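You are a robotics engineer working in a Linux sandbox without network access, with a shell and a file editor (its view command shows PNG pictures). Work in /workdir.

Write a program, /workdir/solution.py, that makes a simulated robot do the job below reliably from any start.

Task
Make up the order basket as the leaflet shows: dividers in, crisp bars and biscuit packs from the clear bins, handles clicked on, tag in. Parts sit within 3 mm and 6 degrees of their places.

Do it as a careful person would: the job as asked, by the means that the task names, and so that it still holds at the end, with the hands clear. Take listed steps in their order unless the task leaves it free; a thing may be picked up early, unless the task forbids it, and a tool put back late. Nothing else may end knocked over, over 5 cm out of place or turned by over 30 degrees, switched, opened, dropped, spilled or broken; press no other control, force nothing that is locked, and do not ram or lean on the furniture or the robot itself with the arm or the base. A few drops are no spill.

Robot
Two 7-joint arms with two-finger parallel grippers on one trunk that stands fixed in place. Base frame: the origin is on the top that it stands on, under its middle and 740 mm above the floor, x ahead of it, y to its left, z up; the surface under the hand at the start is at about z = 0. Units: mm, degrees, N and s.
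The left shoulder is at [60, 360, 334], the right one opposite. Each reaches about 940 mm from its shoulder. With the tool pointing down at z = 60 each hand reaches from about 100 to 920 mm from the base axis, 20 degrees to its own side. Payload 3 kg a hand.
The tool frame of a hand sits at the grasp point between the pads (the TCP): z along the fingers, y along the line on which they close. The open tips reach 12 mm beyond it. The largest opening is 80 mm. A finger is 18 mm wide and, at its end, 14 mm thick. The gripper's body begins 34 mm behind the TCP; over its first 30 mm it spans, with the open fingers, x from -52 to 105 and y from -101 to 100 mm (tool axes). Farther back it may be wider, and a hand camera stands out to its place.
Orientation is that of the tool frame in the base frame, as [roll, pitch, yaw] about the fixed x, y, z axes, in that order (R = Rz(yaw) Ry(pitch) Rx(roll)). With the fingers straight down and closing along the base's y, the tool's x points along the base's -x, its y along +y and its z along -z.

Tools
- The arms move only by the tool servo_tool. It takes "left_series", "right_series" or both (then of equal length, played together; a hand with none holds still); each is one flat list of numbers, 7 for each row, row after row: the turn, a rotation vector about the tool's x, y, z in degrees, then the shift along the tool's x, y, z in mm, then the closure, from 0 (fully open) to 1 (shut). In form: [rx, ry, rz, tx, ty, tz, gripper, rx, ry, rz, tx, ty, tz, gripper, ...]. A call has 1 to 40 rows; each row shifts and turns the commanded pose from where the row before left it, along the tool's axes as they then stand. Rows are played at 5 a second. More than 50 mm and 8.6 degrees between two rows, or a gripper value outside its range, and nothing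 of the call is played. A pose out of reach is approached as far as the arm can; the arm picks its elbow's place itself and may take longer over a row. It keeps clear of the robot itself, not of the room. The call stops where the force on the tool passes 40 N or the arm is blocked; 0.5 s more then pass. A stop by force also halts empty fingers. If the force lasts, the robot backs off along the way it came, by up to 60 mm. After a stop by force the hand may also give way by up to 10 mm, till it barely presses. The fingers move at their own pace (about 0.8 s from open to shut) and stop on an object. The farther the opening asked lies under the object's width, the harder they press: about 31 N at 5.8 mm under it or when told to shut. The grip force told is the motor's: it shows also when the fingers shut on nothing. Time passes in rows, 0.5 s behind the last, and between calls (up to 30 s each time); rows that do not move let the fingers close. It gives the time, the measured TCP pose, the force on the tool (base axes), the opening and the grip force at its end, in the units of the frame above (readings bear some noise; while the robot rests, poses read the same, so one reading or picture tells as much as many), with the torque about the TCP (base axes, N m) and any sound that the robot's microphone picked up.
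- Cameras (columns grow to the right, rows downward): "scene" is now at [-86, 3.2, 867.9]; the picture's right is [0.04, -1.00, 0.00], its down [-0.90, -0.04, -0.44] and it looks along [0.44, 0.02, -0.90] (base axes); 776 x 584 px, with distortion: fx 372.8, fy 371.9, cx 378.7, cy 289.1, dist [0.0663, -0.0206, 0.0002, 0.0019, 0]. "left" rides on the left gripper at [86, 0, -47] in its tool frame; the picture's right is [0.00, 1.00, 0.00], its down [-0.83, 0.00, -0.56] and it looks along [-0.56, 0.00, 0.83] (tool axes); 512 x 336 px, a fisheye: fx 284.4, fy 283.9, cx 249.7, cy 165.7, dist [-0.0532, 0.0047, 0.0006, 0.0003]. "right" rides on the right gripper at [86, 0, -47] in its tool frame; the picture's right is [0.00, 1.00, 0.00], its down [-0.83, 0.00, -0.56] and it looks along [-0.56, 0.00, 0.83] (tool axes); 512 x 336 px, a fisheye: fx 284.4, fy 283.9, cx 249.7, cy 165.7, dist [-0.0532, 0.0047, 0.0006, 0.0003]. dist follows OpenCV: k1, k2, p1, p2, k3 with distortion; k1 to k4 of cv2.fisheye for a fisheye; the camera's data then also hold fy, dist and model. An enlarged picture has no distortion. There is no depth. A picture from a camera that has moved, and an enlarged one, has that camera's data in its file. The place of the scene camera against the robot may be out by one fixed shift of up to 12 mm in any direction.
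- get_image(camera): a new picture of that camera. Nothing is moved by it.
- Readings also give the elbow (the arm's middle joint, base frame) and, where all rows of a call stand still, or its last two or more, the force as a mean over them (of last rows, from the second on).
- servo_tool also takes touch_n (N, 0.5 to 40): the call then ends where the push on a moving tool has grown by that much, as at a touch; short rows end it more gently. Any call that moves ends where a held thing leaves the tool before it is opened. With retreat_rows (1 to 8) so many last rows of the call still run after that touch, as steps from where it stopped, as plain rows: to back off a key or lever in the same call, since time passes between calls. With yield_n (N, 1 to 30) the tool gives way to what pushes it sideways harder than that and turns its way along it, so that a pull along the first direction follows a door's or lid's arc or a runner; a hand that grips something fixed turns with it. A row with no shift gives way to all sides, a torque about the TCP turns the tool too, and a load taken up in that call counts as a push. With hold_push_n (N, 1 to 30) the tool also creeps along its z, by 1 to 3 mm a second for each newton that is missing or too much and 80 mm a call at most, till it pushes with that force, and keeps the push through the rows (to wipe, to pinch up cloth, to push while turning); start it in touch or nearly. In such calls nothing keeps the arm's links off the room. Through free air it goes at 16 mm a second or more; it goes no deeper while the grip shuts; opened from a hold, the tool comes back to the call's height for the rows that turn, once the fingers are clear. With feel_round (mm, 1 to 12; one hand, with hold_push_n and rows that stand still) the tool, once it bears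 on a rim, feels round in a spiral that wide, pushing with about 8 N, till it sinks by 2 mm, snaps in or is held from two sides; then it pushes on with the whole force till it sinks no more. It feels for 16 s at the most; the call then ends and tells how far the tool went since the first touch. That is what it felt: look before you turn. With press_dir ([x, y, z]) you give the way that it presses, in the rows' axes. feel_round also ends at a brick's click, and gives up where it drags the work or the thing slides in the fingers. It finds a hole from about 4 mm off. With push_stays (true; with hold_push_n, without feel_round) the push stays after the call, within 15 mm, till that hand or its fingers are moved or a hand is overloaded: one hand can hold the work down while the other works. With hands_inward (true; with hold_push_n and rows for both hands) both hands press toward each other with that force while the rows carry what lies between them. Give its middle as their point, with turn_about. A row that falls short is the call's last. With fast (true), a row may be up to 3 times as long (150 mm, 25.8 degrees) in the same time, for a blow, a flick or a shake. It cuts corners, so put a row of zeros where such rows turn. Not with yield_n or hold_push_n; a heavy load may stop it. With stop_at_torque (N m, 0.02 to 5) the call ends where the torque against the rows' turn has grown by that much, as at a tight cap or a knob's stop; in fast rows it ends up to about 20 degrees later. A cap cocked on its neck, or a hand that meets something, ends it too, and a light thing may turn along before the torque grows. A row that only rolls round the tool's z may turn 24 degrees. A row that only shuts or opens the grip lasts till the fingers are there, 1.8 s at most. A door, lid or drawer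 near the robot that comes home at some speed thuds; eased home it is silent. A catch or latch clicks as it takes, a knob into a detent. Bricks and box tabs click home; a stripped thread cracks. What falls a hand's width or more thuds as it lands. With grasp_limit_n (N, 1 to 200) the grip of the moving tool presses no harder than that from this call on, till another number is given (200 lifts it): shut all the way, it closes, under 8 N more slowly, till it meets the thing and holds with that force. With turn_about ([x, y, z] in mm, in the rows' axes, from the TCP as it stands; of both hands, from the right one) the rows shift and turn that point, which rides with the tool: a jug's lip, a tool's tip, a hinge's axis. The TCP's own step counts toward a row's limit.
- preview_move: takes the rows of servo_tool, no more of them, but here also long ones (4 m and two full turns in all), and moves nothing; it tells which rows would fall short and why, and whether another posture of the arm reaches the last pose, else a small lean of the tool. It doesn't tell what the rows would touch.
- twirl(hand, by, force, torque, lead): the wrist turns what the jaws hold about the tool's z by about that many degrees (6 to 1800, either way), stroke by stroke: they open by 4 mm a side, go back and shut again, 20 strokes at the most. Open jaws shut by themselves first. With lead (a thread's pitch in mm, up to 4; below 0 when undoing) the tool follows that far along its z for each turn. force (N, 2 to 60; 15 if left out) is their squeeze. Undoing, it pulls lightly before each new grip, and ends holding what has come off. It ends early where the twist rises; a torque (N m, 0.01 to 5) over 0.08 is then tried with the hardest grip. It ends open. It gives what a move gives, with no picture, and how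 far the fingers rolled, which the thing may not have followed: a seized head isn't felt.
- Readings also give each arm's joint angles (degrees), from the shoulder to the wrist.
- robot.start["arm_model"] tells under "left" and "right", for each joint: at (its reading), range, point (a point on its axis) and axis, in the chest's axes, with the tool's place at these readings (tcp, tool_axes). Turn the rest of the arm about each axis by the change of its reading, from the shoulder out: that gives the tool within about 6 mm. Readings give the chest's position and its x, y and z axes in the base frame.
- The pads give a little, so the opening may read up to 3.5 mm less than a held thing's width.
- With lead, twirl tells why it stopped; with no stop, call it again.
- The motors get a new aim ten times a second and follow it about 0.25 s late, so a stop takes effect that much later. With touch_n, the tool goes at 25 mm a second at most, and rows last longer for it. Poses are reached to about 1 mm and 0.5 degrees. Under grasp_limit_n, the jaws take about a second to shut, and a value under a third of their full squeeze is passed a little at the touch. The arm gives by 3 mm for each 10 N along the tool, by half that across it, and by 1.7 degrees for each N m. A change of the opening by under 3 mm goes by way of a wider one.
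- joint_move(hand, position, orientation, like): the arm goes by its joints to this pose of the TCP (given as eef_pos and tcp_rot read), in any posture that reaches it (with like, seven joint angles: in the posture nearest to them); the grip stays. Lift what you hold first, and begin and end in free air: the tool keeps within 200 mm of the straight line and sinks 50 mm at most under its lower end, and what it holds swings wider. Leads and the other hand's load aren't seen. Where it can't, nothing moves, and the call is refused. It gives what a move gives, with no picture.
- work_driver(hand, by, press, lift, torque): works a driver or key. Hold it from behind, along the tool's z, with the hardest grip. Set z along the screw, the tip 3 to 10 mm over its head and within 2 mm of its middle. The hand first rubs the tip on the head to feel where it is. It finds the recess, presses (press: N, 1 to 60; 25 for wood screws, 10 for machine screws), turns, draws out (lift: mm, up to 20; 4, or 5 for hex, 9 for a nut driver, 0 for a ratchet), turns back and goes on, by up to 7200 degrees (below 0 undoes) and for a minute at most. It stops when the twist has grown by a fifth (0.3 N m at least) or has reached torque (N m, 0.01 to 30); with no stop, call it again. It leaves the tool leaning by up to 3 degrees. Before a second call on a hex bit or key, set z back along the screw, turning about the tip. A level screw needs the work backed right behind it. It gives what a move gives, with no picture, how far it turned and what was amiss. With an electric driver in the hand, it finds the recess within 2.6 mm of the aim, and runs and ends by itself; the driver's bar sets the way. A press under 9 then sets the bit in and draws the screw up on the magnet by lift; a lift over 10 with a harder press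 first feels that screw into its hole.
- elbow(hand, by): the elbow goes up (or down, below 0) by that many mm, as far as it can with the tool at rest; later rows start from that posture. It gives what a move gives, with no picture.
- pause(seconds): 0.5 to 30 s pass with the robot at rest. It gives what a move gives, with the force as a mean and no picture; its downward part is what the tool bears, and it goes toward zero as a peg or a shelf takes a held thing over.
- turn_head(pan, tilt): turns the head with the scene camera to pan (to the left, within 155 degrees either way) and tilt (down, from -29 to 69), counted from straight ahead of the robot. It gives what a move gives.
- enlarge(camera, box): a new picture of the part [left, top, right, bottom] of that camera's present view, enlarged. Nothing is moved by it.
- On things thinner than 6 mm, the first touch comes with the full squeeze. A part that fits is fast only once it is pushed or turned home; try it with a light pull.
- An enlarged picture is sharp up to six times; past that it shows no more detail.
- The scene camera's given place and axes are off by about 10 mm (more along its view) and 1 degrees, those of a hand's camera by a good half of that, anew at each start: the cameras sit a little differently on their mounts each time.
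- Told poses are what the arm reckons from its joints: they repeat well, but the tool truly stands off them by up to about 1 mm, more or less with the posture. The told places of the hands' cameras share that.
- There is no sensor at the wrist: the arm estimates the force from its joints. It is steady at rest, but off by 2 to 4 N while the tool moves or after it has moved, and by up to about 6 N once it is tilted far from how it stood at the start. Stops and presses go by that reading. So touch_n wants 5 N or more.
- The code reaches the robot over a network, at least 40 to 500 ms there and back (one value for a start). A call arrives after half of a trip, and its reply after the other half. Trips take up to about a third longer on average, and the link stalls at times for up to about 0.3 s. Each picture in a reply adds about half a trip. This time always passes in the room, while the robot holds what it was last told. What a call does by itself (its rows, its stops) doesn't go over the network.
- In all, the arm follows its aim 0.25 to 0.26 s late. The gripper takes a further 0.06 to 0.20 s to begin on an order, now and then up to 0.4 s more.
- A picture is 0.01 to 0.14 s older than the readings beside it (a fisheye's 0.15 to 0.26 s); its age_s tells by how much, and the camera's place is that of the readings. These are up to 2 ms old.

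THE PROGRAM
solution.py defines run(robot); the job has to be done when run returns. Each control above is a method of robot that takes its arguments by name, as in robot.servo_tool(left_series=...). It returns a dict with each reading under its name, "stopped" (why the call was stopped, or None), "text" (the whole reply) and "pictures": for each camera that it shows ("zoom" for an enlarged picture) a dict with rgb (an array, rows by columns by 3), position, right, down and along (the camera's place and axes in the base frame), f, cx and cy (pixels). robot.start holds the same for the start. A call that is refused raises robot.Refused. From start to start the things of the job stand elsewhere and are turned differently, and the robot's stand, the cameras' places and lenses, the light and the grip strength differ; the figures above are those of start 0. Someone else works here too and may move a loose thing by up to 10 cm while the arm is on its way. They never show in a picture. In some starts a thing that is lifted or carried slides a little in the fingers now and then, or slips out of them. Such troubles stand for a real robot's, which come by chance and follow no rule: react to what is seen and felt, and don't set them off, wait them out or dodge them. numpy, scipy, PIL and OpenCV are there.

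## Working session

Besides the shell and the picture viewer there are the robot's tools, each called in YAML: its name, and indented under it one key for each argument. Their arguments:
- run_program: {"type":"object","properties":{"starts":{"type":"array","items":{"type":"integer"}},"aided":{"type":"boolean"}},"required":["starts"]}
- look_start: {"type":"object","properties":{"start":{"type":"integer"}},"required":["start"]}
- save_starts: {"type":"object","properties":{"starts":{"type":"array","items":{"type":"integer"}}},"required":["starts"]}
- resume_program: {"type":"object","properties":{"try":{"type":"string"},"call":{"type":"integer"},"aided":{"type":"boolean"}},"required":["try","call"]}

Start 0 reads:
clock: 0.0
left_eef_pos: [381.5, 372.7, 263.8]
left_tcp_rot: [180.0, 0.0, -180.0]
left_wrist_force: [0.0, 0.0, 0.0]
left_ft_torque: [0.0, 0.0, 0.0]
left_opening: 80.0
left_finger_force: 0.0
left_joint angles: [-5.0, -36.6, 2.9, 163.7, 2.1, 52.9, -3.9]
left_elbow: [-60.9, 344.9, 636.9]
right_eef_pos: [605.0, -80.6, 308.7]
right_tcp_rot: [180.0, 0.0, -180.0]
right_wrist_force: [0.0, 0.0, 0.0]
right_ft_torque: [0.0, 0.0, 0.0]
right_opening: 80.0
right_finger_force: 0.0
right_joint angles: [22.9, 12.2, 4.6, 106.2, -1.1, 61.6, 27.8]
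right_elbow: [193.2, -297.1, 626.0]
chest position: [0.1, 0.0, 334.0]
chest axes: [[1.0, 0.0, 0.0], [0.0, 1.0, 0.0], [0.0, 0.0, 1.0]]
head pan, tilt: [2.5, 63.8]
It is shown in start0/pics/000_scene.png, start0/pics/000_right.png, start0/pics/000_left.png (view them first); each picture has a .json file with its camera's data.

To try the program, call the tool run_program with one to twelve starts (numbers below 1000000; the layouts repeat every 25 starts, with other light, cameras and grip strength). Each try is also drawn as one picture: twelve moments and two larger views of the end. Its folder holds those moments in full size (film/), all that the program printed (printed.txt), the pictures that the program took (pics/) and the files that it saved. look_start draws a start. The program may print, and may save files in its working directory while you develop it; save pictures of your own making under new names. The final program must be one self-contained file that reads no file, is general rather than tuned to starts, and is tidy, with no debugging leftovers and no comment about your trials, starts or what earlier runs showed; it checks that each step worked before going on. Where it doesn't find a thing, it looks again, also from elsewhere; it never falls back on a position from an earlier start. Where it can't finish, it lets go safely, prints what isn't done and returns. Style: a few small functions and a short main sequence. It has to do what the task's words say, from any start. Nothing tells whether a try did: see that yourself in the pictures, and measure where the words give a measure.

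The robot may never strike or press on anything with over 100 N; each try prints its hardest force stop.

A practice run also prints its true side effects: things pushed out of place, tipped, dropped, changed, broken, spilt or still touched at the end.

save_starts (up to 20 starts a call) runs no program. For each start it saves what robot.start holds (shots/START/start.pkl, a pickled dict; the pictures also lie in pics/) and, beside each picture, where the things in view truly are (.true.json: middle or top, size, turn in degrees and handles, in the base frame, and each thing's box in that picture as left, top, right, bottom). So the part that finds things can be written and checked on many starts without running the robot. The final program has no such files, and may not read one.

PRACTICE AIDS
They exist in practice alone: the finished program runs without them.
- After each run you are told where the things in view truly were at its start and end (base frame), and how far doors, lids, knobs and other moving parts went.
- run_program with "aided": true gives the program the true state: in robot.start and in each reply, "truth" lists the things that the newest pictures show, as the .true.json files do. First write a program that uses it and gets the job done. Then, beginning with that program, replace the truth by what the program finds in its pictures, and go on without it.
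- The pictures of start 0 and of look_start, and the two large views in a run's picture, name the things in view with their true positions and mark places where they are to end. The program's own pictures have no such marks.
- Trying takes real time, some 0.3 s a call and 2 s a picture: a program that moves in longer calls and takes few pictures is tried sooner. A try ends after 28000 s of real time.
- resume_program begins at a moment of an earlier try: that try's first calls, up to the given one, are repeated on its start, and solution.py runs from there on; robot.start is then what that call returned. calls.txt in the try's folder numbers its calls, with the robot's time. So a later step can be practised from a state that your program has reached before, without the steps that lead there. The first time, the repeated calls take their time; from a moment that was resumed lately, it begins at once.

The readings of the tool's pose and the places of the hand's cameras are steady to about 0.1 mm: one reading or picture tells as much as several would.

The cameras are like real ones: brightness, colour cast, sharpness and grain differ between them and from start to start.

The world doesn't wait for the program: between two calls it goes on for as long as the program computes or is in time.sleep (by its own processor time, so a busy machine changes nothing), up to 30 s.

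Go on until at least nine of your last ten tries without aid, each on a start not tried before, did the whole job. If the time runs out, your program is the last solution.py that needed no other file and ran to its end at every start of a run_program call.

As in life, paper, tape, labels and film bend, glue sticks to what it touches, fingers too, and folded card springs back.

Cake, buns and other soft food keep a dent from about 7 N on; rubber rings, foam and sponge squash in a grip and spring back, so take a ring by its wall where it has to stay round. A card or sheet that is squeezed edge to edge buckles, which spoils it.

```bash
cd /workdir; ls -laR . | head -50; cat start0/pics/*.json; nproc; free -g; python3 -c "import cv2, numpy, scipy; print(cv2.__version__, numpy.__version__, scipy.__version__)"; python3 --version
```

```text
.:
total 16
drwxr-xr-x  4 agent agent 4096 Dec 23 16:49 .
drwxr-xr-x 22 root  root  4096 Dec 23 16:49 ..
drwxr-xr-x  2 agent agent 4096 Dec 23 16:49 pics
drwxr-xr-x  3 agent agent 4096 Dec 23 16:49 start0

./pics:
total 8
drwxr-xr-x 2 agent agent 4096 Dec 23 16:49 .
drwxr-xr-x 4 agent agent 4096 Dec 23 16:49 ..

./start0:
total 12
drwxr-xr-x 3 agent agent 4096 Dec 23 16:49 .
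drwxr-xr-x 4 agent agent 4096 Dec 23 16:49 ..
drwxr-xr-x 2 agent agent 4096 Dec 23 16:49 pics

./start0/pics:
total 1080
drwxr-xr-x 2 agent agent   4096 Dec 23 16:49 .
drwxr-xr-x 3 agent agent   4096 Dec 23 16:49 ..
-rw-r--r-- 1 agent agent    264 Jan  1  1970 000_left.json
-rw-r--r-- 1 agent agent 229107 Jan  1  1970 000_left.png
-rw-r--r-- 1 agent agent    269 Jan  1  1970 000_right.json
-rw-r--r-- 1 agent agent 211413 Jan  1  1970 000_right.png
-rw-r--r-- 1 agent agent    270 Jan  1  1970 000_scene.json
-rw-r--r-- 1 agent agent 639771 Jan  1  1970 000_scene.png
{"position": [296.6, 372.5, 310.6], "right": [0.0011, 1.0, 0.0008], "down": [0.8278, -0.0013, 0.561], "along": [0.561, -0.0, -0.8278], "f": 284.4, "cx": 249.7, "cy": 165.7, "fy": 283.9, "dist": [-0.0532, 0.0047, 0.0006, 0.0003], "model": "fisheye", "age_s": 0.223}{"position": [518.6, -81.2, 356.8], "right": [0.0009, 1.0, 0.0002], "down": [0.8273, -0.0009, 0.5619], "along": [0.5619, -0.0004, -0.8273], "f": 284.4, "cx": 249.7, "cy": 165.7, "fy": 283.9, "dist": [-0.0532, 0.0047, 0.0006, 0.0003], "model": "fisheye", "age_s": 0.173}{"position": [-86.0, 3.2, 867.9], "right": [0.0439, -0.999, 0.0], "down": [-0.8968, -0.0394, -0.4407], "along": [0.4403, 0.0193, -0.8976], "f": 372.8, "cx": 378.7, "cy": 289.1, "fy": 371.9, "dist": [0.0663, -0.0206, 0.0002, 0.0019, 0], "model": "radial", "age_s": 0.036}2
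               total        used        free      shared  buff/cache   available
Mem:               3           0           3           0           0           3
Swap:              0           0           0
4.12.0 2.3.5 1.16.1
Python 3.13.15
```

View /workdir/start0/pics/000_scene.png

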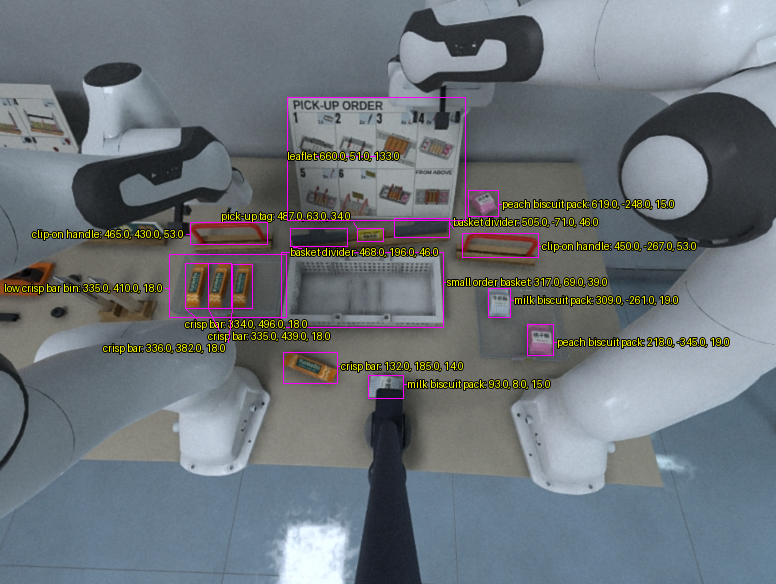

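View /workdir/start0/pics/000_right.png

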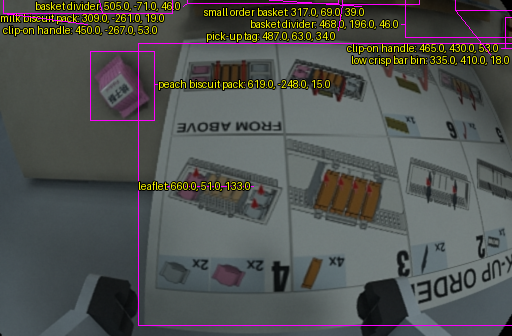

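View /workdir/start0/pics/000_left.png

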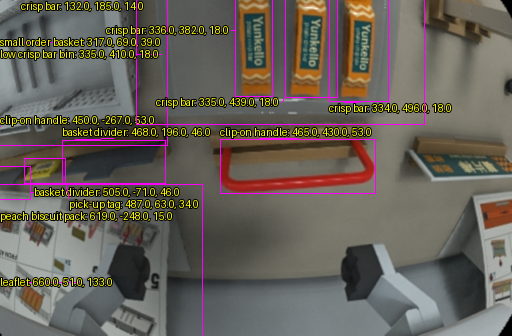

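save_starts:
  starts: [0,1,2,3,4,5,6,7,8,9,10,11,12,13,14,15,16,17,18,19]

```text
shots/0: start.pkl, pics/000_scene.true.json, pics/000_right.true.json, pics/000_left.true.json
shots/1: start.pkl, pics/000_scene.true.json, pics/000_right.true.json, pics/000_left.true.json
shots/2: start.pkl, pics/000_scene.true.json, pics/000_right.true.json, pics/000_left.true.json
shots/3: start.pkl, pics/000_scene.true.json, pics/000_right.true.json, pics/000_left.true.json
shots/4: start.pkl, pics/000_scene.true.json, pics/000_right.true.json, pics/000_left.true.json
shots/5: start.pkl, pics/000_scene.true.json, pics/000_right.true.json, pics/000_left.true.json
shots/6: start.pkl, pics/000_scene.true.json, pics/000_right.true.json, pics/000_left.true.json
shots/7: start.pkl, pics/000_scene.true.json, pics/000_right.true.json, pics/000_left.true.json
shots/8: start.pkl, pics/000_scene.true.json, pics/000_right.true.json, pics/000_left.true.json
shots/9: start.pkl, pics/000_scene.true.json, pics/000_right.true.json, pics/000_left.true.json
shots/10: start.pkl, pics/000_scene.true.json, pics/000_right.true.json, pics/000_left.true.json
shots/11: start.pkl, pics/000_scene.true.json, pics/000_right.true.json, pics/000_left.true.json
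shots/12: start.pkl, pics/000_scene.true.json, pics/000_right.true.json, pics/000_left.true.json
shots/13: start.pkl, pics/000_scene.true.json, pics/000_right.true.json, pics/000_left.true.json
shots/14: start.pkl, pics/000_scene.true.json, pics/000_right.true.json, pics/000_left.true.json
shots/15: start.pkl, pics/000_scene.true.json, pics/000_right.true.json, pics/000_left.true.json
shots/16: start.pkl, pics/000_scene.true.json, pics/000_right.true.json, pics/000_left.true.json
shots/17: start.pkl, pics/000_scene.true.json, pics/000_right.true.json, pics/000_left.true.json
shots/18: start.pkl, pics/000_scene.true.json, pics/000_right.true.json, pics/000_left.true.json
shots/19: start.pkl, pics/000_scene.true.json, pics/000_right.true.json, pics/000_left.true.json
```

look_start:
  start: 1

```text
clock: 0.0
left_eef_pos: [509.1, 411.4, 278.3]
left_tcp_rot: [-180.0, 0.0, 179.9]
left_wrist_force: [0.0, 0.0, 0.0]
left_ft_torque: [0.0, 0.0, 0.0]
left_opening: 79.9
left_finger_force: 0.1
left_joint angles: [-7.6, -12.4, 1.1, 141.0, 0.3, 51.4, -6.8]
left_elbow: [72.1, 359.8, 659.9]
right_eef_pos: [678.6, -70.3, 287.2]
right_tcp_rot: [180.0, 0.0, -179.9]
right_wrist_force: [0.0, 0.0, 0.0]
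right_ft_torque: [0.0, 0.0, 0.0]
right_opening: 79.9
right_finger_force: 0.0
right_joint angles: [20.5, 26.0, 5.5, 89.2, -2.6, 64.9, 26.6]
right_elbow: [256.0, -277.9, 581.7]
chest position: [0.1, 0.1, 334.2]
chest axes: [[1.0, 0.0004, 0.0], [-0.0004, 1.0, 0.0], [0.0, 0.0, 1.0]]
head pan, tilt: [15.1, 65.5]
pictures: runs/002_start1/pics/000_scene.png, runs/002_start1/pics/000_right.png, runs/002_start1/pics/000_left.png
```

```bash
cd /workdir; ls -R shots/0 runs; python3 -c "
import json
for c in ['scene']:
    d=json.load(open(f'shots/0/pics/000_{c}.true.json'))
    print(type(d))
    for x in (d if isinstance(d,list) else d.items()): print(x)
import pickle
s=pickle.load(open('shots/0/start.pkl','rb'))
for k,v in s.items():
    if k!='pictures': print(k,':',v)
for k,v in s['pictures'].items(): print(k,{a:(b if a!='rgb' else b.shape) for a,b in v.items()})
"
```

```text
runs:
002_start1

runs/002_start1:
pics

runs/002_start1/pics:
000_left.json
000_left.png
000_right.json
000_right.png
000_scene.json
000_scene.png

shots/0:
pics
start.pkl

shots/0/pics:
000_left.json
000_left.png
000_left.true.json
000_right.json
000_right.png
000_right.true.json
000_scene.json
000_scene.png
000_scene.true.json
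<class 'dict'>
('time_s', 0.0)
('things', [{'name': 'small order basket', 'centre': [317.0, 69.0, 39.0], 'size': [372.0, 177.0, 78.0], 'yaw': -89.0, 'tilt': 0, 'foot_top_z': [0.0, 78.0], 'box': [281, 252, 443, 327]}, {'name': 'basket divider', 'centre': [468.0, 196.0, 46.0], 'size': [142.0, 4.0, 76.0], 'yaw': -82.0, 'tilt': 0, 'foot_top_z': [8.0, 84.0], 'box': [290, 228, 347, 246]}, {'name': 'basket divider', 'centre': [505.0, -71.0, 46.0], 'size': [142.0, 4.0, 76.0], 'yaw': -82.0, 'tilt': 0, 'foot_top_z': [8.0, 84.0], 'box': [394, 218, 449, 237]}, {'name': 'pick-up tag', 'centre': [487.0, 63.0, 34.0], 'size': [66.0, 4.0, 52.0], 'yaw': -82.0, 'tilt': 0, 'foot_top_z': [8.0, 60.0], 'box': [357, 228, 383, 241]}, {'name': 'crisp bar', 'centre': [334.0, 496.0, 18.0], 'size': [30.0, 125.0, 28.0], 'yaw': -87.0, 'tilt': 0, 'foot_top_z': [4.0, 32.0], 'box': [185, 263, 208, 308]}, {'name': 'crisp bar', 'centre': [335.0, 439.0, 18.0], 'size': [30.0, 125.0, 28.0], 'yaw': -90.0, 'tilt': 0, 'foot_top_z': [4.0, 32.0], 'box': [208, 263, 231, 308]}, {'name': 'crisp bar', 'centre': [336.0, 382.0, 18.0], 'size': [30.0, 125.0, 28.0], 'yaw': -88.0, 'tilt': 0, 'foot_top_z': [4.0, 32.0], 'box': [232, 264, 252, 308]}, {'name': 'crisp bar', 'centre': [132.0, 185.0, 14.0], 'size': [30.0, 125.0, 28.0], 'yaw': 161.0, 'tilt': 0, 'foot_top_z': [0.0, 28.0], 'box': [283, 352, 337, 383]}, {'name': 'milk biscuit pack', 'centre': [93.0, 8.0, 15.0], 'size': [47.0, 73.0, 30.0], 'yaw': 176.0, 'tilt': 0, 'foot_top_z': [0.0, 30.0], 'box': [368, 375, 403, 398]}, {'name': 'milk biscuit pack', 'centre': [309.0, -261.0, 19.0], 'size': [47.0, 73.0, 30.0], 'yaw': -92.0, 'tilt': 0, 'foot_top_z': [4.0, 34.0], 'box': [488, 288, 510, 317]}, {'name': 'peach biscuit pack', 'centre': [218.0, -345.0, 19.0], 'size': [47.0, 73.0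, 30.0], 'yaw': -92.0, 'tilt': 0, 'foot_top_z': [4.0, 34.0], 'box': [527, 324, 553, 355]}, {'name': 'peach biscuit pack', 'centre': [619.0, -248.0, 15.0], 'size': [47.0, 73.0, 30.0], 'yaw': -60.0, 'tilt': 0, 'foot_top_z': [0.0, 30.0], 'box': [468, 190, 498, 216]}, {'name': 'clip-on handle', 'centre': [465.0, 430.0, 53.0], 'size': [10.0, 172.0, 90.0], 'yaw': 4.0, 'tilt': 0, 'foot_top_z': [8.0, 98.0], 'box': [190, 222, 267, 244]}, {'name': 'clip-on handle', 'centre': [450.0, -267.0, 53.0], 'size': [10.0, 172.0, 90.0], 'yaw': -4.0, 'tilt': 0, 'foot_top_z': [8.0, 98.0], 'box': [462, 233, 538, 257]}, {'name': 'low crisp bar bin', 'centre': [335.0, 410.0, 18.0], 'size': [255.0, 160.0, 36.0], 'yaw': -89.0, 'tilt': 0, 'foot_top_z': [0.0, 36.0], 'box': [169, 254, 286, 317]}, {'name': 'leaflet', 'centre': [660.0, 51.0, 133.0], 'size': [420.0, 193.0, 265.0], 'yaw': -89.0, 'tilt': 0, 'foot_top_z': [0.0, 265.0], 'box': [287, 97, 465, 220]}])
stopped : None
text : clock: 0.0
left_eef_pos: [381.5, 372.7, 263.8]
left_tcp_rot: [180.0, 0.0, -180.0]
left_wrist_force: [0.0, 0.0, 0.0]
left_ft_torque: [0.0, 0.0, 0.0]
left_opening: 80.0
left_finger_force: 0.0
left_joint angles: [-5.0, -36.6, 2.9, 163.7, 2.1, 52.9, -3.9]
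left_elbow: [-60.9, 344.9, 636.9]
right_eef_pos: [605.0, -80.6, 308.7]
right_tcp_rot: [180.0, 0.0, -180.0]
right_wrist_force: [0.0, 0.0, 0.0]
right_ft_torque: [0.0, 0.0, 0.0]
right_opening: 80.0
right_finger_force: 0.0
right_joint angles: [22.9, 12.2, 4.6, 106.2, -1.1, 61.6, 27.8]
right_elbow: [193.2, -297.1, 626.0]
chest position: [0.1, 0.0, 334.0]
chest axes: [[1.0, 0.0, 0.0], [0.0, 1.0, 0.0], [0.0, 0.0, 1.0]]
head pan, tilt: [2.5, 63.8]
clock : 0.0
left_eef_pos : [381.5, 372.7, 263.8]
left_tcp_rot : [180.0, 0.0, -180.0]
left_wrist_force : [0.0, 0.0, 0.0]
left_ft_torque : [0.0, 0.0, 0.0]
left_opening : 80.0
left_finger_force : 0.0
left_joint angles : [-5.0, -36.6, 2.9, 163.7, 2.1, 52.9, -3.9]
left_elbow : [-60.9, 344.9, 636.9]
right_eef_pos : [605.0, -80.6, 308.7]
right_tcp_rot : [180.0, 0.0, -180.0]
right_wrist_force : [0.0, 0.0, 0.0]
right_ft_torque : [0.0, 0.0, 0.0]
right_opening : 80.0
right_finger_force : 0.0
right_joint angles : [22.9, 12.2, 4.6, 106.2, -1.1, 61.6, 27.8]
right_elbow : [193.2, -297.1, 626.0]
chest position : [0.1, 0.0, 334.0]
chest axes : [[1.0, 0.0, 0.0], [0.0, 1.0, 0.0], [0.0, 0.0, 1.0]]
head pan, tilt : [2.5, 63.8]
arm_model : {'left': {'at': [-4.97, -36.61, 2.9, 163.71, 2.14, 52.91, -3.89], 'range': [[-164.0, 164.0], [-99.0, 99.0], [-164.0, 164.0], [6.0, 174.0], [-164.0, 164.0], [-33.0, 179.0], [-209.0, 119.0]], 'point': [[60.0, 360.0, 0.0], [60.0, 360.0, 0.0], [-127.7, 343.7, 253.7], [-61.5, 345.2, 302.8], [293.8, 366.6, 136.9], [293.8, 366.6, 136.9], [381.6, 372.7, 29.8]], 'axis': [[0.0, 0.0, -1.0], [-0.0866, 0.9962, 0.0], [0.5941, 0.0516, -0.8027], [-0.046, 0.9985, 0.0302], [-0.7955, -0.0549, 0.6034], [-0.0685, 0.9977, 0.0004], [0.0004, -0.0004, 1.0]], 'slides': [False, False, False, False, False, False, False], 'tcp': [381.6, 372.7, -70.2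], 'tool_axes': [[-1.0, -0.0007, 0.0004], [-0.0007, 1.0, 0.0004], [-0.0004, 0.0004, -1.0]]}, 'right': {'at': [22.87, 12.19, 4.59, 106.21, -1.1, 61.61, 27.85], 'range': [[-164.0, 164.0], [-99.0, 99.0], [-164.0, 164.0], [6.0, 174.0], [-164.0, 164.0], [-33.0, 179.0], [-209.0, 119.0]], 'point': [[60.0, -360.0, 0.0], [60.0, -360.0, 0.0], [121.5, -334.1, 308.9], [193.0, -296.7, 291.5], [527.0, -121.8, 181.7], [527.0, -121.8, 181.7], [604.9, -80.6, 74.7]], 'axis': [[0.0, 0.0, 1.0], [-0.3886, 0.9214, 0.0], [0.1946, 0.0821, 0.9774], [-0.4595, 0.888, 0.0169], [0.7778, 0.4115, -0.4751], [-0.4677, 0.8839, 0.0], [0.0005, 0.0002, -1.0]], 'slides': [False, False, False, False, False, False, False], 'tcp': [604.9, -80.6, -25.3], 'tool_axes': [[-1.0, -0.0007, -0.0005], [-0.0007, 1.0, 0.0002], [0.0005, 0.0002, -1.0]]}}
scene {'position': array([-86. ,   3.2, 867.9]), 'right': array([ 0.0439, -0.999 ,  0.    ]), 'down': array([-0.8968, -0.0394, -0.4407]), 'along': array([ 0.4403,  0.0193, -0.8976]), 'f': 372.8, 'cx': 378.7, 'cy': 289.1, 'fy': 371.9, 'dist': array([ 0.0663, -0.0206,  0.0002,  0.0019,  0.    ]), 'model': 'radial', 'age_s': 0.036, 'rgb': (584, 776, 3)}
right {'position': array([518.6, -81.2, 356.8]), 'right': array([9.e-04, 1.e+00, 2.e-04]), 'down': array([ 0.8273, -0.0009,  0.5619]), 'along': array([ 5.619e-01, -4.000e-04, -8.273e-01]), 'f': 284.4, 'cx': 249.7, 'cy': 165.7, 'fy': 283.9, 'dist': array([-0.0532,  0.0047,  0.0006,  0.0003]), 'model': 'fisheye', 'age_s': 0.173, 'rgb': (336, 512, 3)}
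left {'position': array([296.6, 372.5, 310.6]), 'right': array([1.1e-03, 1.0e+00, 8.0e-04]), 'down': array([ 0.8278, -0.0013,  0.561 ]), 'along': array([ 0.561 , -0.    , -0.8278]), 'f': 284.4, 'cx': 249.7, 'cy': 165.7, 'fy': 283.9, 'dist': array([-0.0532,  0.0047,  0.0006,  0.0003]), 'model': 'fisheye', 'age_s': 0.223, 'rgb': (336, 512, 3)}
```

View /workdir/runs/002_start1/pics/000_scene.png

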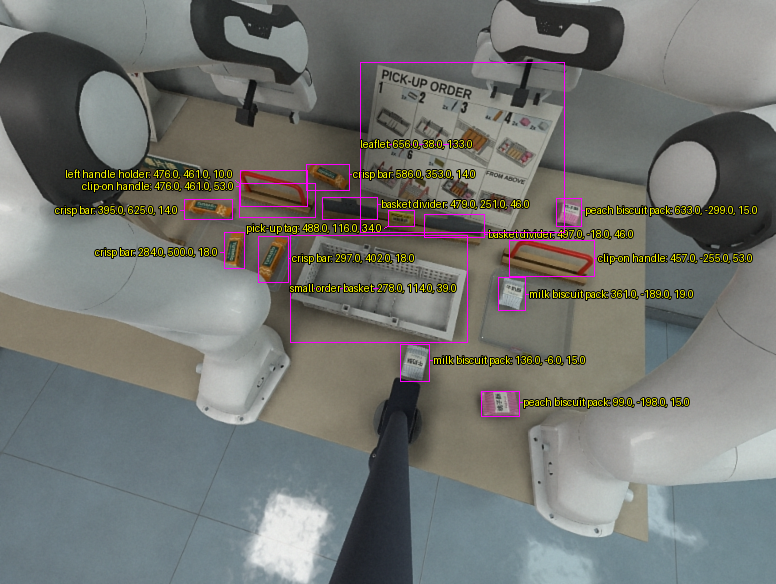

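save_starts:
  starts: [20,21,22,23,24,25,26,27,28,29,30,31,32,33,34,35,36,37,38,39]

```text
shots/20: start.pkl, pics/000_scene.true.json, pics/000_right.true.json, pics/000_left.true.json
shots/21: start.pkl, pics/000_scene.true.json, pics/000_right.true.json, pics/000_left.true.json
shots/22: start.pkl, pics/000_scene.true.json, pics/000_right.true.json, pics/000_left.true.json
shots/23: start.pkl, pics/000_scene.true.json, pics/000_right.true.json, pics/000_left.true.json
shots/24: start.pkl, pics/000_scene.true.json, pics/000_right.true.json, pics/000_left.true.json
shots/25: start.pkl, pics/000_scene.true.json, pics/000_right.true.json, pics/000_left.true.json
shots/26: start.pkl, pics/000_scene.true.json, pics/000_right.true.json, pics/000_left.true.json
shots/27: start.pkl, pics/000_scene.true.json, pics/000_right.true.json, pics/000_left.true.json
shots/28: start.pkl, pics/000_scene.true.json, pics/000_right.true.json, pics/000_left.true.json
shots/29: start.pkl, pics/000_scene.true.json, pics/000_right.true.json, pics/000_left.true.json
shots/30: start.pkl, pics/000_scene.true.json, pics/000_right.true.json, pics/000_left.true.json
shots/31: start.pkl, pics/000_scene.true.json, pics/000_right.true.json, pics/000_left.true.json
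shots/32: start.pkl, pics/000_scene.true.json, pics/000_right.true.json, pics/000_left.true.json
shots/33: start.pkl, pics/000_scene.true.json, pics/000_right.true.json, pics/000_left.true.json
shots/34: start.pkl, pics/000_scene.true.json, pics/000_right.true.json, pics/000_left.true.json
shots/35: start.pkl, pics/000_scene.true.json, pics/000_right.true.json, pics/000_left.true.json
shots/36: start.pkl, pics/000_scene.true.json, pics/000_right.true.json, pics/000_left.true.json
shots/37: start.pkl, pics/000_scene.true.json, pics/000_right.true.json, pics/000_left.true.json
shots/38: start.pkl, pics/000_scene.true.json, pics/000_right.true.json, pics/000_left.true.json
shots/39: start.pkl, pics/000_scene.true.json, pics/000_right.true.json, pics/000_left.true.json
```

```bash
cd /workdir; cat > /tmp/lst.py <<'E'
import json,pickle,sys
for s in range(25):
    th={}
    for c in ['scene','left','right']:
        d=json.load(open(f'shots/{s}/pics/000_{c}.true.json'))
        for t in d['things']:
            th[(t['name'],tuple(t['centre']))]=t
    st=pickle.load(open(f'shots/{s}/start.pkl','rb'))
    print('==',s,st['left_eef_pos'],st['right_eef_pos'],st['head pan, tilt'],st['pictures']['scene']['position'])
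    by={}
    for (n,c),t in th.items():
        by.setdefault(n,[]).append('(%d,%d,%d|%d%s)'%(*c,t['yaw'],'' if not t['tilt'] else ' T%d'%t['tilt']))
    for n in sorted(by): print('  ',n,' '.join(by[n]))
E
python3 /tmp/lst.py
```

```text
== 0 [381.5, 372.7, 263.8] [605.0, -80.6, 308.7] [2.5, 63.8] [-86.    3.2 867.9]
   basket divider (468,196,46|-82) (505,-71,46|-82)
   clip-on handle (465,430,53|4) (450,-267,53|-4)
   crisp bar (334,496,18|-87) (335,439,18|-90) (336,382,18|-88) (132,185,14|161)
   leaflet (660,51,133|-89)
   low crisp bar bin (335,410,18|-89)
   milk biscuit pack (93,8,15|176) (309,-261,19|-92)
   peach biscuit pack (218,-345,19|-92) (619,-248,15|-60)
   pick-up tag (487,63,34|-82)
   small order basket (317,69,39|-89)
== 1 [509.1, 411.4, 278.3] [678.6, -70.3, 287.2] [15.1, 65.5] [-91.1  18.6 865.8]
   basket divider (479,251,46|-86) (497,-18,46|-86)
   clip-on handle (476,461,53|-1) (457,-255,53|-2)
   crisp bar (395,625,14|-177) (284,500,18|105) (586,353,14|-14) (297,402,18|-92)
   leaflet (656,38,133|-94)
   left handle holder (476,461,10|-91)
   milk biscuit pack (136,-6,15|90) (361,-189,19|-93)
   peach biscuit pack (99,-198,15|16) (633,-299,15|-92)
   pick-up tag (488,116,34|-86)
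   small order basket (278,114,39|-90)
== 2 [583.0, -38.1, 318.5] [436.4, -536.7, 355.4] [-18.1, 64.2] [-90.3 -22.9 867.4]
   basket divider (483,-58,46|-82) (523,-325,46|-82)
   clip-on handle (451,143,53|-4) (500,-559,53|-19)
   crisp bar (618,131,14|-7) (269,167,18|-8) (113,66,14|-143) (317,72,18|-92)
   divider holder (503,-192,10|-82)
   leaflet (674,-195,133|-90)
   milk biscuit pack (303,-560,19|-104) (355,-468,19|-92)
   peach biscuit pack (376,-660,15|70)
   pick-up tag (503,-192,34|-82)
   right handle holder (500,-559,10|-109)
   small order basket (320,-208,39|-86)
== 3 [539.9, -41.5, 263.2] [446.4, -489.6, 364.6] [-46.3, 56.2] [-100.6  -62.1  878.6]
   basket divider (454,-241,46|-88) (462,-511,46|-88)
   clip-on handle (494,-39,53|-20) (543,-728,53|1)
   crisp bar (322,47,18|-92) (154,-126,14|-9) (315,-67,18|-92) (312,-123,18|-96)
   leaflet (649,-389,133|-96)
   left handle holder (494,-39,10|-110)
   low crisp bar bin (317,-38,18|-94)
   milk biscuit pack (146,-750,15|-171) (182,-855,15|-73)
   peach biscuit pack (344,-768,19|-92)
   pick-up tag (458,-376,34|-88)
   small order basket (322,-380,39|-89)
== 4 [495.0, 454.2, 291.6] [655.7, -62.1, 280.9] [-5.6, 65.4] [-88.8  -7.1 866. ]
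   basket divider (470,155,46|-90) (468,-115,46|-90)
   clip-on handle (498,367,53|-10) (454,-344,53|5)
   crisp bar (331,425,18|-94) (90,122,14|139) (318,311,18|-95) (143,-19,14|-19)
   leaflet (648,-42,133|-94)
   left handle holder (498,367,10|-100)
   milk biscuit pack (276,-305,19|110) (134,-147,15|-28)
   peach biscuit pack (612,-330,15|-21) (227,-469,15|67)
   pick-up tag (469,20,34|-90)
   small order basket (332,-6,39|-90)
== 5 [634.0, 144.8, 279.6] [545.4, -256.2, 351.6] [-10.6, 62.1] [-84.4 -14.1 870.2]
   basket divider (472,49,46|-90) (471,-221,46|-90)
   clip-on handle (489,268,53|29) (487,-446,53|-30)
   crisp bar (313,339,18|-90) (125,124,14|-6) (309,226,18|-90) (308,169,18|-94)
   leaflet (626,-96,133|-95)
   left handle holder (489,268,10|-61)
   milk biscuit pack (255,-385,19|-172) (346,-388,19|-1)
   peach biscuit pack (173,-144,15|-164) (285,-563,15|5)
   pick-up tag (472,-86,34|-90)
   small order basket (322,-108,39|-91)
== 6 [374.8, 566.5, 306.6] [694.5, -360.1, 305.3] [11.6, 65.6] [-90.2  14.3 865.7]
   basket divider (430,231,46|-91) (424,-39,46|-91)
   clip-on handle (412,440,53|-13) (437,-245,53|15)
   crisp bar (241,532,18|-88) (289,385,18|176) (324,624,14|54) (528,416,14|-135)
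   grooved post (210,665,100|90) (210,735,100|-90)
   milk biscuit pack (333,44,15|175) (319,-179,19|-4)
   peach biscuit pack (114,-207,15|118) (246,-356,15|66)
   pick-up tag (427,96,34|-91)
   small order basket (172,61,39|-93)
== 7 [507.5, 305.6, 342.8] [563.4, -271.2, 358.3] [-8.3, 62.2] [-84.1 -11.1 870.1]
   basket divider (502,75,46|-97) (468,-193,46|-97)
   clip-on handle (529,316,53|2) (446,-389,53|0)
   crisp bar (345,406,18|-90) (342,350,18|-93) (340,293,18|-91) (338,236,18|-94)
   leaflet (661,-55,133|-92)
   left handle holder (529,316,10|-88)
   milk biscuit pack (139,-190,15|178) (302,-378,19|45)
   peach biscuit pack (324,-527,15|-106) (604,-394,15|23)
   pick-up tag (485,-59,34|-97)
   small order basket (322,-36,39|-89)
== 8 [606.3, -11.2, 267.2] [475.6, -474.3, 305.3] [-15.0, 63.4] [-87.9 -19.4 868.4]
   basket divider (479,-57,46|-81) (519,-324,46|-81)
   clip-on handle (538,155,53|-5) (505,-532,53|-1)
   crisp bar (386,308,14|100) (315,179,18|-91) (130,-83,14|24) (315,65,18|-92)
   leaflet (674,-195,133|-90)
   milk biscuit pack (263,-478,19|-100) (84,-201,15|109)
   peach biscuit pack (245,-560,19|-104) (352,-533,19|-17)
   pick-up tag (499,-190,34|-81)
   right handle holder (505,-532,10|-91)
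   small order basket (330,-193,39|-88)
== 9 [627.3, 16.2, 276.8] [489.5, -368.5, 353.8] [-24.8, 61.8] [-89.8 -32.5 870.6]
   basket divider (494,-60,46|-90) (492,-330,46|-90)
   clip-on handle (511,132,53|-2) (464,-579,53|-10)
   crisp bar (326,243,18|-93) (96,-150,14|176) (317,129,18|-93) (312,72,18|-97)
   divider holder (493,-195,10|-90)
   leaflet (656,-230,133|-87)
   left handle holder (511,132,10|-92)
   milk biscuit pack (329,-677,15|160) (553,-595,15|169)
   peach biscuit pack (355,-552,19|-88)
   pick-up tag (493,-195,34|-90)
   small order basket (344,-195,39|-96)
== 10 [472.1, 478.1, 359.2] [532.0, 15.7, 309.8] [12.2, 64.5] [-88.6  15.3 867.1]
   basket divider (516,249,46|-93) (501,-20,46|-93)
   clip-on handle (461,459,53|0) (456,-256,53|1)
   crisp bar (376,620,14|-102) (331,500,18|-95) (330,384,18|107) (601,459,14|30)
   divider holder (509,115,10|-93)
   leaflet (659,101,133|-90)
   milk biscuit pack (326,-239,19|-77) (574,-187,15|-158)
   peach biscuit pack (221,-331,15|-96) (104,-176,15|-19)
   pick-up tag (509,115,34|-93)
   small order basket (310,112,39|-85)
== 11 [552.9, -85.5, 280.4] [387.5, -580.4, 272.9] [-24.6, 62.9] [-91.3 -31.5 869.1]
   basket divider (492,-155,46|-90) (490,-425,46|-90)
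   clip-on handle (416,103,53|15) (477,-644,53|1)
   crisp bar (207,144,18|-75) (220,89,18|-78) (233,34,18|-75) (587,60,14|-158)
   low biscuit pack bin (329,-659,18|-89)
   milk biscuit pack (632,-578,15|-123) (292,-648,19|166)
   peach biscuit pack (189,-581,15|122) (375,-700,19|-87)
   pick-up tag (491,-290,34|-90)
   right handle holder (477,-644,10|-89)
   small order basket (323,-288,39|-94)
== 12 [558.8, 233.1, 333.6] [587.1, -246.2, 310.9] [-15.0, 64.5] [-89.6 -18.9 867. ]
   basket divider (479,53,46|-89) (484,-217,46|-89)
   clip-on handle (486,260,53|18) (484,-475,53|-15)
   crisp bar (325,352,18|-86) (327,295,18|-89) (120,127,14|-22) (322,164,18|96)
   divider holder (482,-82,10|-89)
   leaflet (640,-110,133|-96)
   left handle holder (486,260,10|-72)
   milk biscuit pack (364,-592,15|-128) (109,-125,15|23)
   peach biscuit pack (361,-435,19|-88)
   pick-up tag (482,-82,34|-89)
   small order basket (330,-87,39|-87)
== 13 [546.0, -110.3, 311.1] [416.9, -529.1, 307.9] [-30.5, 62.7] [-94.7 -38.6 869.3]
   basket divider (471,-264,46|-87) (486,-534,46|-87)
   clip-on handle (521,-25,53|7) (451,-727,53|1)
   crisp bar (320,47,18|-87) (321,-10,18|-90) (115,-52,14|-30) (323,-124,18|-91)
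   divider holder (479,-399,10|-87)
   leaflet (646,-461,133|-92)
   left handle holder (521,-25,10|-83)
   milk biscuit pack (326,-662,19|-128) (538,-751,15|136)
   peach biscuit pack (338,-854,15|60)
   pick-up tag (479,-399,34|-87)
   small order basket (269,-394,39|-107)
== 14 [630.2, -59.9, 283.3] [367.8, -386.4, 285.1] [-11.0, 62.3] [-84.8 -14.6 869.9]
   basket divider (451,-44,46|-90) (453,-314,46|-90)
   clip-on handle (520,179,53|-21) (463,-548,53|2)
   crisp bar (397,161,14|16) (262,217,18|-94) (182,-140,14|-7) (255,103,18|-95)
   leaflet (668,-209,133|-90)
   low biscuit pack bin (315,-517,18|-95)
   milk biscuit pack (530,-427,15|-179) (348,-479,19|120)
   peach biscuit pack (177,-485,15|129) (357,-563,19|-93)
   pick-up tag (452,-179,34|-90)
   small order basket (320,-195,39|-90)
== 15 [550.8, -96.9, 341.0] [68.8, -779.5, 288.2] [-57.7, 65.0] [-121.4  -61.   866.4]
   basket divider (420,-418,46|-82) (457,-686,46|-82)
   clip-on handle (454,-186,53|-10) (504,-889,53|29)
   crisp bar (292,-92,18|-94) (286,-149,18|-97) (372,-39,14|-94) (274,-262,18|-98)
   left handle holder (454,-186,10|-100)
   low biscuit pack bin (260,-860,18|-90)
   milk biscuit pack (292,-807,19|87) (-2,-626,15|-85)
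   peach biscuit pack (309,-1010,15|59) (305,-902,19|-88)
   pick-up tag (438,-552,34|-82)
   small order basket (270,-545,39|-90)
== 16 [557.6, -48.2, 270.9] [407.5, -463.9, 363.8] [-29.8, 63.4] [-95.1 -37.2 868.6]
   basket divider (471,-213,46|-100) (424,-478,46|-100)
   clip-on handle (494,-8,53|-30) (467,-712,53|-27)
   crisp bar (350,152,14|80) (265,29,18|-91) (265,-28,18|-88) (37,-164,14|13)
   leaflet (624,-345,133|-90)
   left handle holder (494,-8,10|-120)
   milk biscuit pack (64,-692,15|132) (288,-661,19|-57)
   peach biscuit pack (5,-510,15|-101) (256,-768,19|-80)
   pick-up tag (448,-345,34|-100)
   small order basket (279,-339,39|-92)
== 17 [565.4, -10.6, 281.2] [68.7, -779.8, 353.8] [-43.0, 63.9] [-105.9  -50.4  867.9]
   basket divider (499,-277,46|-94) (478,-547,46|-94)
   clip-on handle (490,-63,53|-5) (513,-767,53|13)
   crisp bar (305,76,18|-93) (300,19,18|-96) (294,-38,18|-94) (289,-94,18|-97)
   left handle holder (490,-63,10|-95)
   low crisp bar bin (297,-9,18|-95)
   milk biscuit pack (348,-732,19|-28) (56,-672,15|82)
   peach biscuit pack (301,-887,15|8) (133,-515,15|-158)
   pick-up tag (488,-412,34|-94)
   small order basket (325,-373,39|-91)
== 18 [549.3, -109.4, 338.3] [449.3, -535.3, 364.3] [-39.7, 56.3] [-94.  -54.9 878.5]
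   basket divider (520,-255,46|-94) (500,-525,46|-94)
   clip-on handle (464,-46,53|-4) (446,-779,53|-1)
   crisp bar (326,68,18|-85) (596,-81,14|31) (102,-177,14|31) (324,-66,18|95)
   divider holder (510,-390,10|-94)
   leaflet (674,-395,133|-90)
   left handle holder (464,-46,10|-94)
   milk biscuit pack (355,-668,19|-92)
   peach biscuit pack (307,-762,19|-118) (584,-672,15|43)
   pick-up tag (510,-390,34|-94)
   small order basket (354,-392,39|-90)
== 19 [576.2, -71.1, 288.4] [68.6, -779.4, 305.8] [-47.3, 65.0] [-111.   -53.1  866.4]
   basket divider (514,-374,46|-93) (499,-644,46|-93)
   clip-on handle (465,-150,53|0) (506,-862,53|25)
   crisp bar (600,-169,14|-24) (335,-144,18|102) (185,-128,14|13) (337,-225,18|-95)
   left handle holder (465,-150,10|-90)
   milk biscuit pack (117,-589,15|54) (355,-768,19|-92)
   name board (475,185,44|-90)
   peach biscuit pack (69,-775,15|-4) (127,-929,15|141)
   pick-up tag (506,-509,34|-93)
   small order basket (352,-506,39|-92)
== 20 [473.1, 222.1, 318.7] [585.7, -252.9, 348.3] [-7.1, 63.6] [-86.1  -9.2 868.3]
   basket divider (458,49,46|-90) (457,-221,46|-90)
   clip-on handle (456,240,53|-2) (441,-470,53|0)
   crisp bar (405,400,14|87) (315,279,18|-91) (530,192,14|-12) (172,112,14|-167)
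   leaflet (674,-95,133|-90)
   left handle holder (456,240,10|-92)
   milk biscuit pack (241,-390,19|-83) (117,-171,15|44)
   peach biscuit pack (530,-292,15|11) (554,-408,15|6)
   pick-up tag (457,-86,34|-90)
   small order basket (322,-89,39|-91)
== 21 [581.5, -58.8, 270.5] [68.6, -779.8, 340.5] [-46.2, 63.9] [-108.7  -53.5  867.9]
   basket divider (492,-354,46|-85) (514,-623,46|-85)
   clip-on handle (422,-104,53|8) (505,-876,53|14)
   crisp bar (167,-40,18|-74) (181,-96,18|-77) (195,-151,18|-75) (208,-206,18|-78)
   left handle holder (422,-104,10|-82)
   milk biscuit pack (185,-899,15|-39) (167,-670,15|-154)
   name board (475,185,44|-90)
   peach biscuit pack (349,-990,15|-125) (370,-891,19|-82)
   pick-up tag (503,-489,34|-85)
   small order basket (326,-478,39|-93)
== 22 [356.0, 414.4, 309.6] [555.5, -69.4, 304.5] [14.5, 64.5] [-89.3  18.3 867.1]
   basket divider (454,259,46|-89) (458,-11,46|-89)
   clip-on handle (520,348,53|0) (478,-227,53|-19)
   crisp bar (372,642,14|-105) (288,466,18|-94) (285,409,18|-91) (441,417,14|-24)
   leaflet (674,105,133|-90)
   low crisp bar bin (287,437,18|-93)
   milk biscuit pack (110,-103,15|11) (304,-219,19|-94)
   peach biscuit pack (155,-224,15|4) (310,-336,15|-82)
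   pick-up tag (456,124,34|-89)
   small order basket (321,101,39|-91)
== 23 [603.6, -91.6, 302.4] [192.6, -757.9, 266.9] [-26.8, 62.1] [-91.4 -34.7 870.2]
   basket divider (462,-169,46|-85) (487,-438,46|-85)
   clip-on handle (446,46,53|1) (485,-646,53|16)
   crisp bar (318,139,18|-86) (332,83,18|100) (114,-135,14|4) (592,35,14|166)
   leaflet (665,-288,133|-88)
   low biscuit pack bin (310,-610,18|-90)
   milk biscuit pack (93,-527,15|-22) (355,-568,19|-92)
   peach biscuit pack (293,-755,15|107) (295,-663,19|-93)
   pick-up tag (474,-303,34|-85)
   small order basket (325,-295,39|-90)
== 24 [471.5, 479.1, 346.4] [574.8, -8.0, 282.1] [15.3, 64.1] [-88.9  19.4 867.7]
   basket divider (485,245,46|-99) (445,-22,46|-99)
   clip-on handle (438,477,53|13) (578,-221,53|-2)
   crisp bar (292,544,18|-97) (283,488,18|-100) (594,452,14|52) (264,376,18|-101)
   divider holder (465,111,10|-99)
   leaflet (674,105,133|-90)
   milk biscuit pack (105,-187,15|173) (313,-168,19|-15)
   peach biscuit pack (473,-254,15|-40) (355,-252,19|-88)
   pick-up tag (465,111,34|-99)
   small order basket (223,102,39|-99)
```

```bash
cd /workdir; mkdir -p v; cat > /tmp/sheet.py <<'E'
import pickle,sys,numpy as np,cv2
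for k in range(0,25,4):
    ims=[]
    for s in range(k,min(k+4,25)):
        st=pickle.load(open(f'shots/{s}/start.pkl','rb'))
        im=st['pictures']['scene']['rgb'][:,:,::-1].copy()
        cv2.putText(im,str(s),(10,570),0,1,(0,255,255),2)
        ims.append(im)
    while len(ims)<4: ims.append(ims[0]*0)
    cv2.imwrite(f'v/sheet{k}.png',np.vstack([np.hstack(ims[:2]),np.hstack(ims[2:])]))
E
python3 /tmp/sheet.py
cat > solution.py <<'E'
import numpy as np
def run(robot):
    r=robot.joint_move(hand='right',position=[400,-500,350],orientation=[180,0,180])
    print(r['text'])
    r=robot.joint_move(hand='left',position=[400,600,350],orientation=[180,0,180])
    r=robot.get_image(camera='scene')
    print(r['text'], r.keys())
    for b in ([280,90,480,230],[285,105,380,170],[370,105,470,170],[285,160,380,225],[370,160,470,225],[275,235,450,345],[275,240,365,335],[360,240,450,335],[180,210,290,270],[280,210,460,260],[450,220,560,280],[160,240,300,330],[470,270,580,370]):
        r=robot.enlarge(camera='scene',box=b)
        print({k:(v if k!='rgb' else v.shape) for k,v in r['pictures']['zoom'].items()}, r['clock'])
E
```

```text
(no output)
```

run_program:
  starts: [0]
  aided: true

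```text
start 0: the program crashed; ended at 5 s after 4 calls; force stops 0; side effects: none; picture: runs/004_start0/film.png
truly, at the start (base frame, mm): small order basket middle [317.0, 69.0, 39.0], turned -89.0 degrees; basket divider middle [468.0, 196.0, 46.0], turned -82.0 degrees; basket divider middle [505.0, -71.0, 46.0], turned -82.0 degrees; pick-up tag middle [487.0, 63.0, 34.0], turned -82.0 degrees; crisp bar middle [334.0, 496.0, 18.0], turned -87.0 degrees; crisp bar middle [335.0, 439.0, 18.0], turned -90.0 degrees; crisp bar middle [336.0, 382.0, 18.0], turned -88.0 degrees; crisp bar middle [132.0, 185.0, 14.0], turned 161.0 degrees; milk biscuit pack middle [93.0, 8.0, 15.0], turned 176.0 degrees; milk biscuit pack middle [309.0, -261.0, 19.0], turned -92.0 degrees; peach biscuit pack middle [218.0, -345.0, 19.0], turned -92.0 degrees; peach biscuit pack middle [619.0, -248.0, 15.0], turned -60.0 degrees; clip-on handle middle [465.0, 430.0, 53.0], turned 4.0 degrees; clip-on handle middle [450.0, -267.0, 53.0], turned -4.0 degrees; low crisp bar bin middle [335.0, 410.0, 18.0], turned -89.0 degrees; leaflet middle [660.0, 51.0, 133.0], turned -89.0 degrees
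truly, at the end (base frame, mm): small order basket middle [317.0, 69.0, 39.0], turned -89.0 degrees; basket divider middle [468.0, 196.0, 46.0], turned -82.0 degrees; basket divider middle [505.0, -71.0, 46.0], turned -82.0 degrees; pick-up tag middle [487.0, 63.0, 34.0], turned -82.0 degrees; crisp bar middle [334.0, 496.0, 18.0], turned -87.0 degrees; crisp bar middle [335.0, 439.0, 18.0], turned -90.0 degrees; crisp bar middle [336.0, 382.0, 18.0], turned -88.0 degrees; crisp bar middle [132.0, 185.0, 14.0], turned 161.0 degrees; milk biscuit pack middle [93.0, 8.0, 15.0], turned 176.0 degrees; milk biscuit pack middle [309.0, -261.0, 19.0], turned -92.0 degrees; peach biscuit pack middle [218.0, -345.0, 19.0], turned -92.0 degrees; peach biscuit pack middle [619.0, -248.0, 15.0], turned -60.0 degrees; clip-on handle middle [465.0, 430.0, 53.0], turned 4.0 degrees; clip-on handle middle [450.0, -267.0, 53.0], turned -4.0 degrees; grooved post middle [260.0, 615.0, 100.0], turned 90.0 degrees; grooved post middle [260.0, 685.0, 100.0], turned -90.0 degrees
clock: 2.9
left_eef_pos: [381.4, 372.8, 263.8]
left_tcp_rot: [180.0, 0.0, -180.0]
left_wrist_force: [0.2, -0.6, -0.1]
left_ft_torque: [0.08, 0.14, 0.12]
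left_opening: 80.0
left_finger_force: 0.0
left_joint angles: [-5.0, -36.6, 2.9, 163.7, 2.1, 52.9, -3.9]
left_elbow: [-60.9, 344.9, 636.9]
right_eef_pos: [400.6, -499.4, 349.9]
right_tcp_rot: [179.9, 0.1, -180.0]
right_wrist_force: [1.0, 0.3, -1.1]
right_ft_torque: [-0.12, 0.26, -0.04]
right_opening: 80.0
right_finger_force: 0.1
right_joint angles: [-10.3, -33.6, -10.8, 147.9, -6.4, 65.4, -16.6]
right_elbow: [-48.9, -355.9, 641.9]
chest position: [0.1, 0.0, 334.0]
chest axes: [[1.0, 0.0, 0.0], [0.0, 1.0, 0.0], [0.0, 0.0, 1.0]]
head pan, tilt: [2.5, 63.8]
taken dict_keys(['stopped', 'text', 'taken', 'truth', 'pictures'])
Traceback (most recent call last):
  File "solution.py", line 10, in run
    print({k:(v if k!='rgb' else v.shape) for k,v in r['pictures']['zoom'].items()}, r['clock'])
                                                                                     ~^^^^^^^^^
KeyError: 'clock'
```

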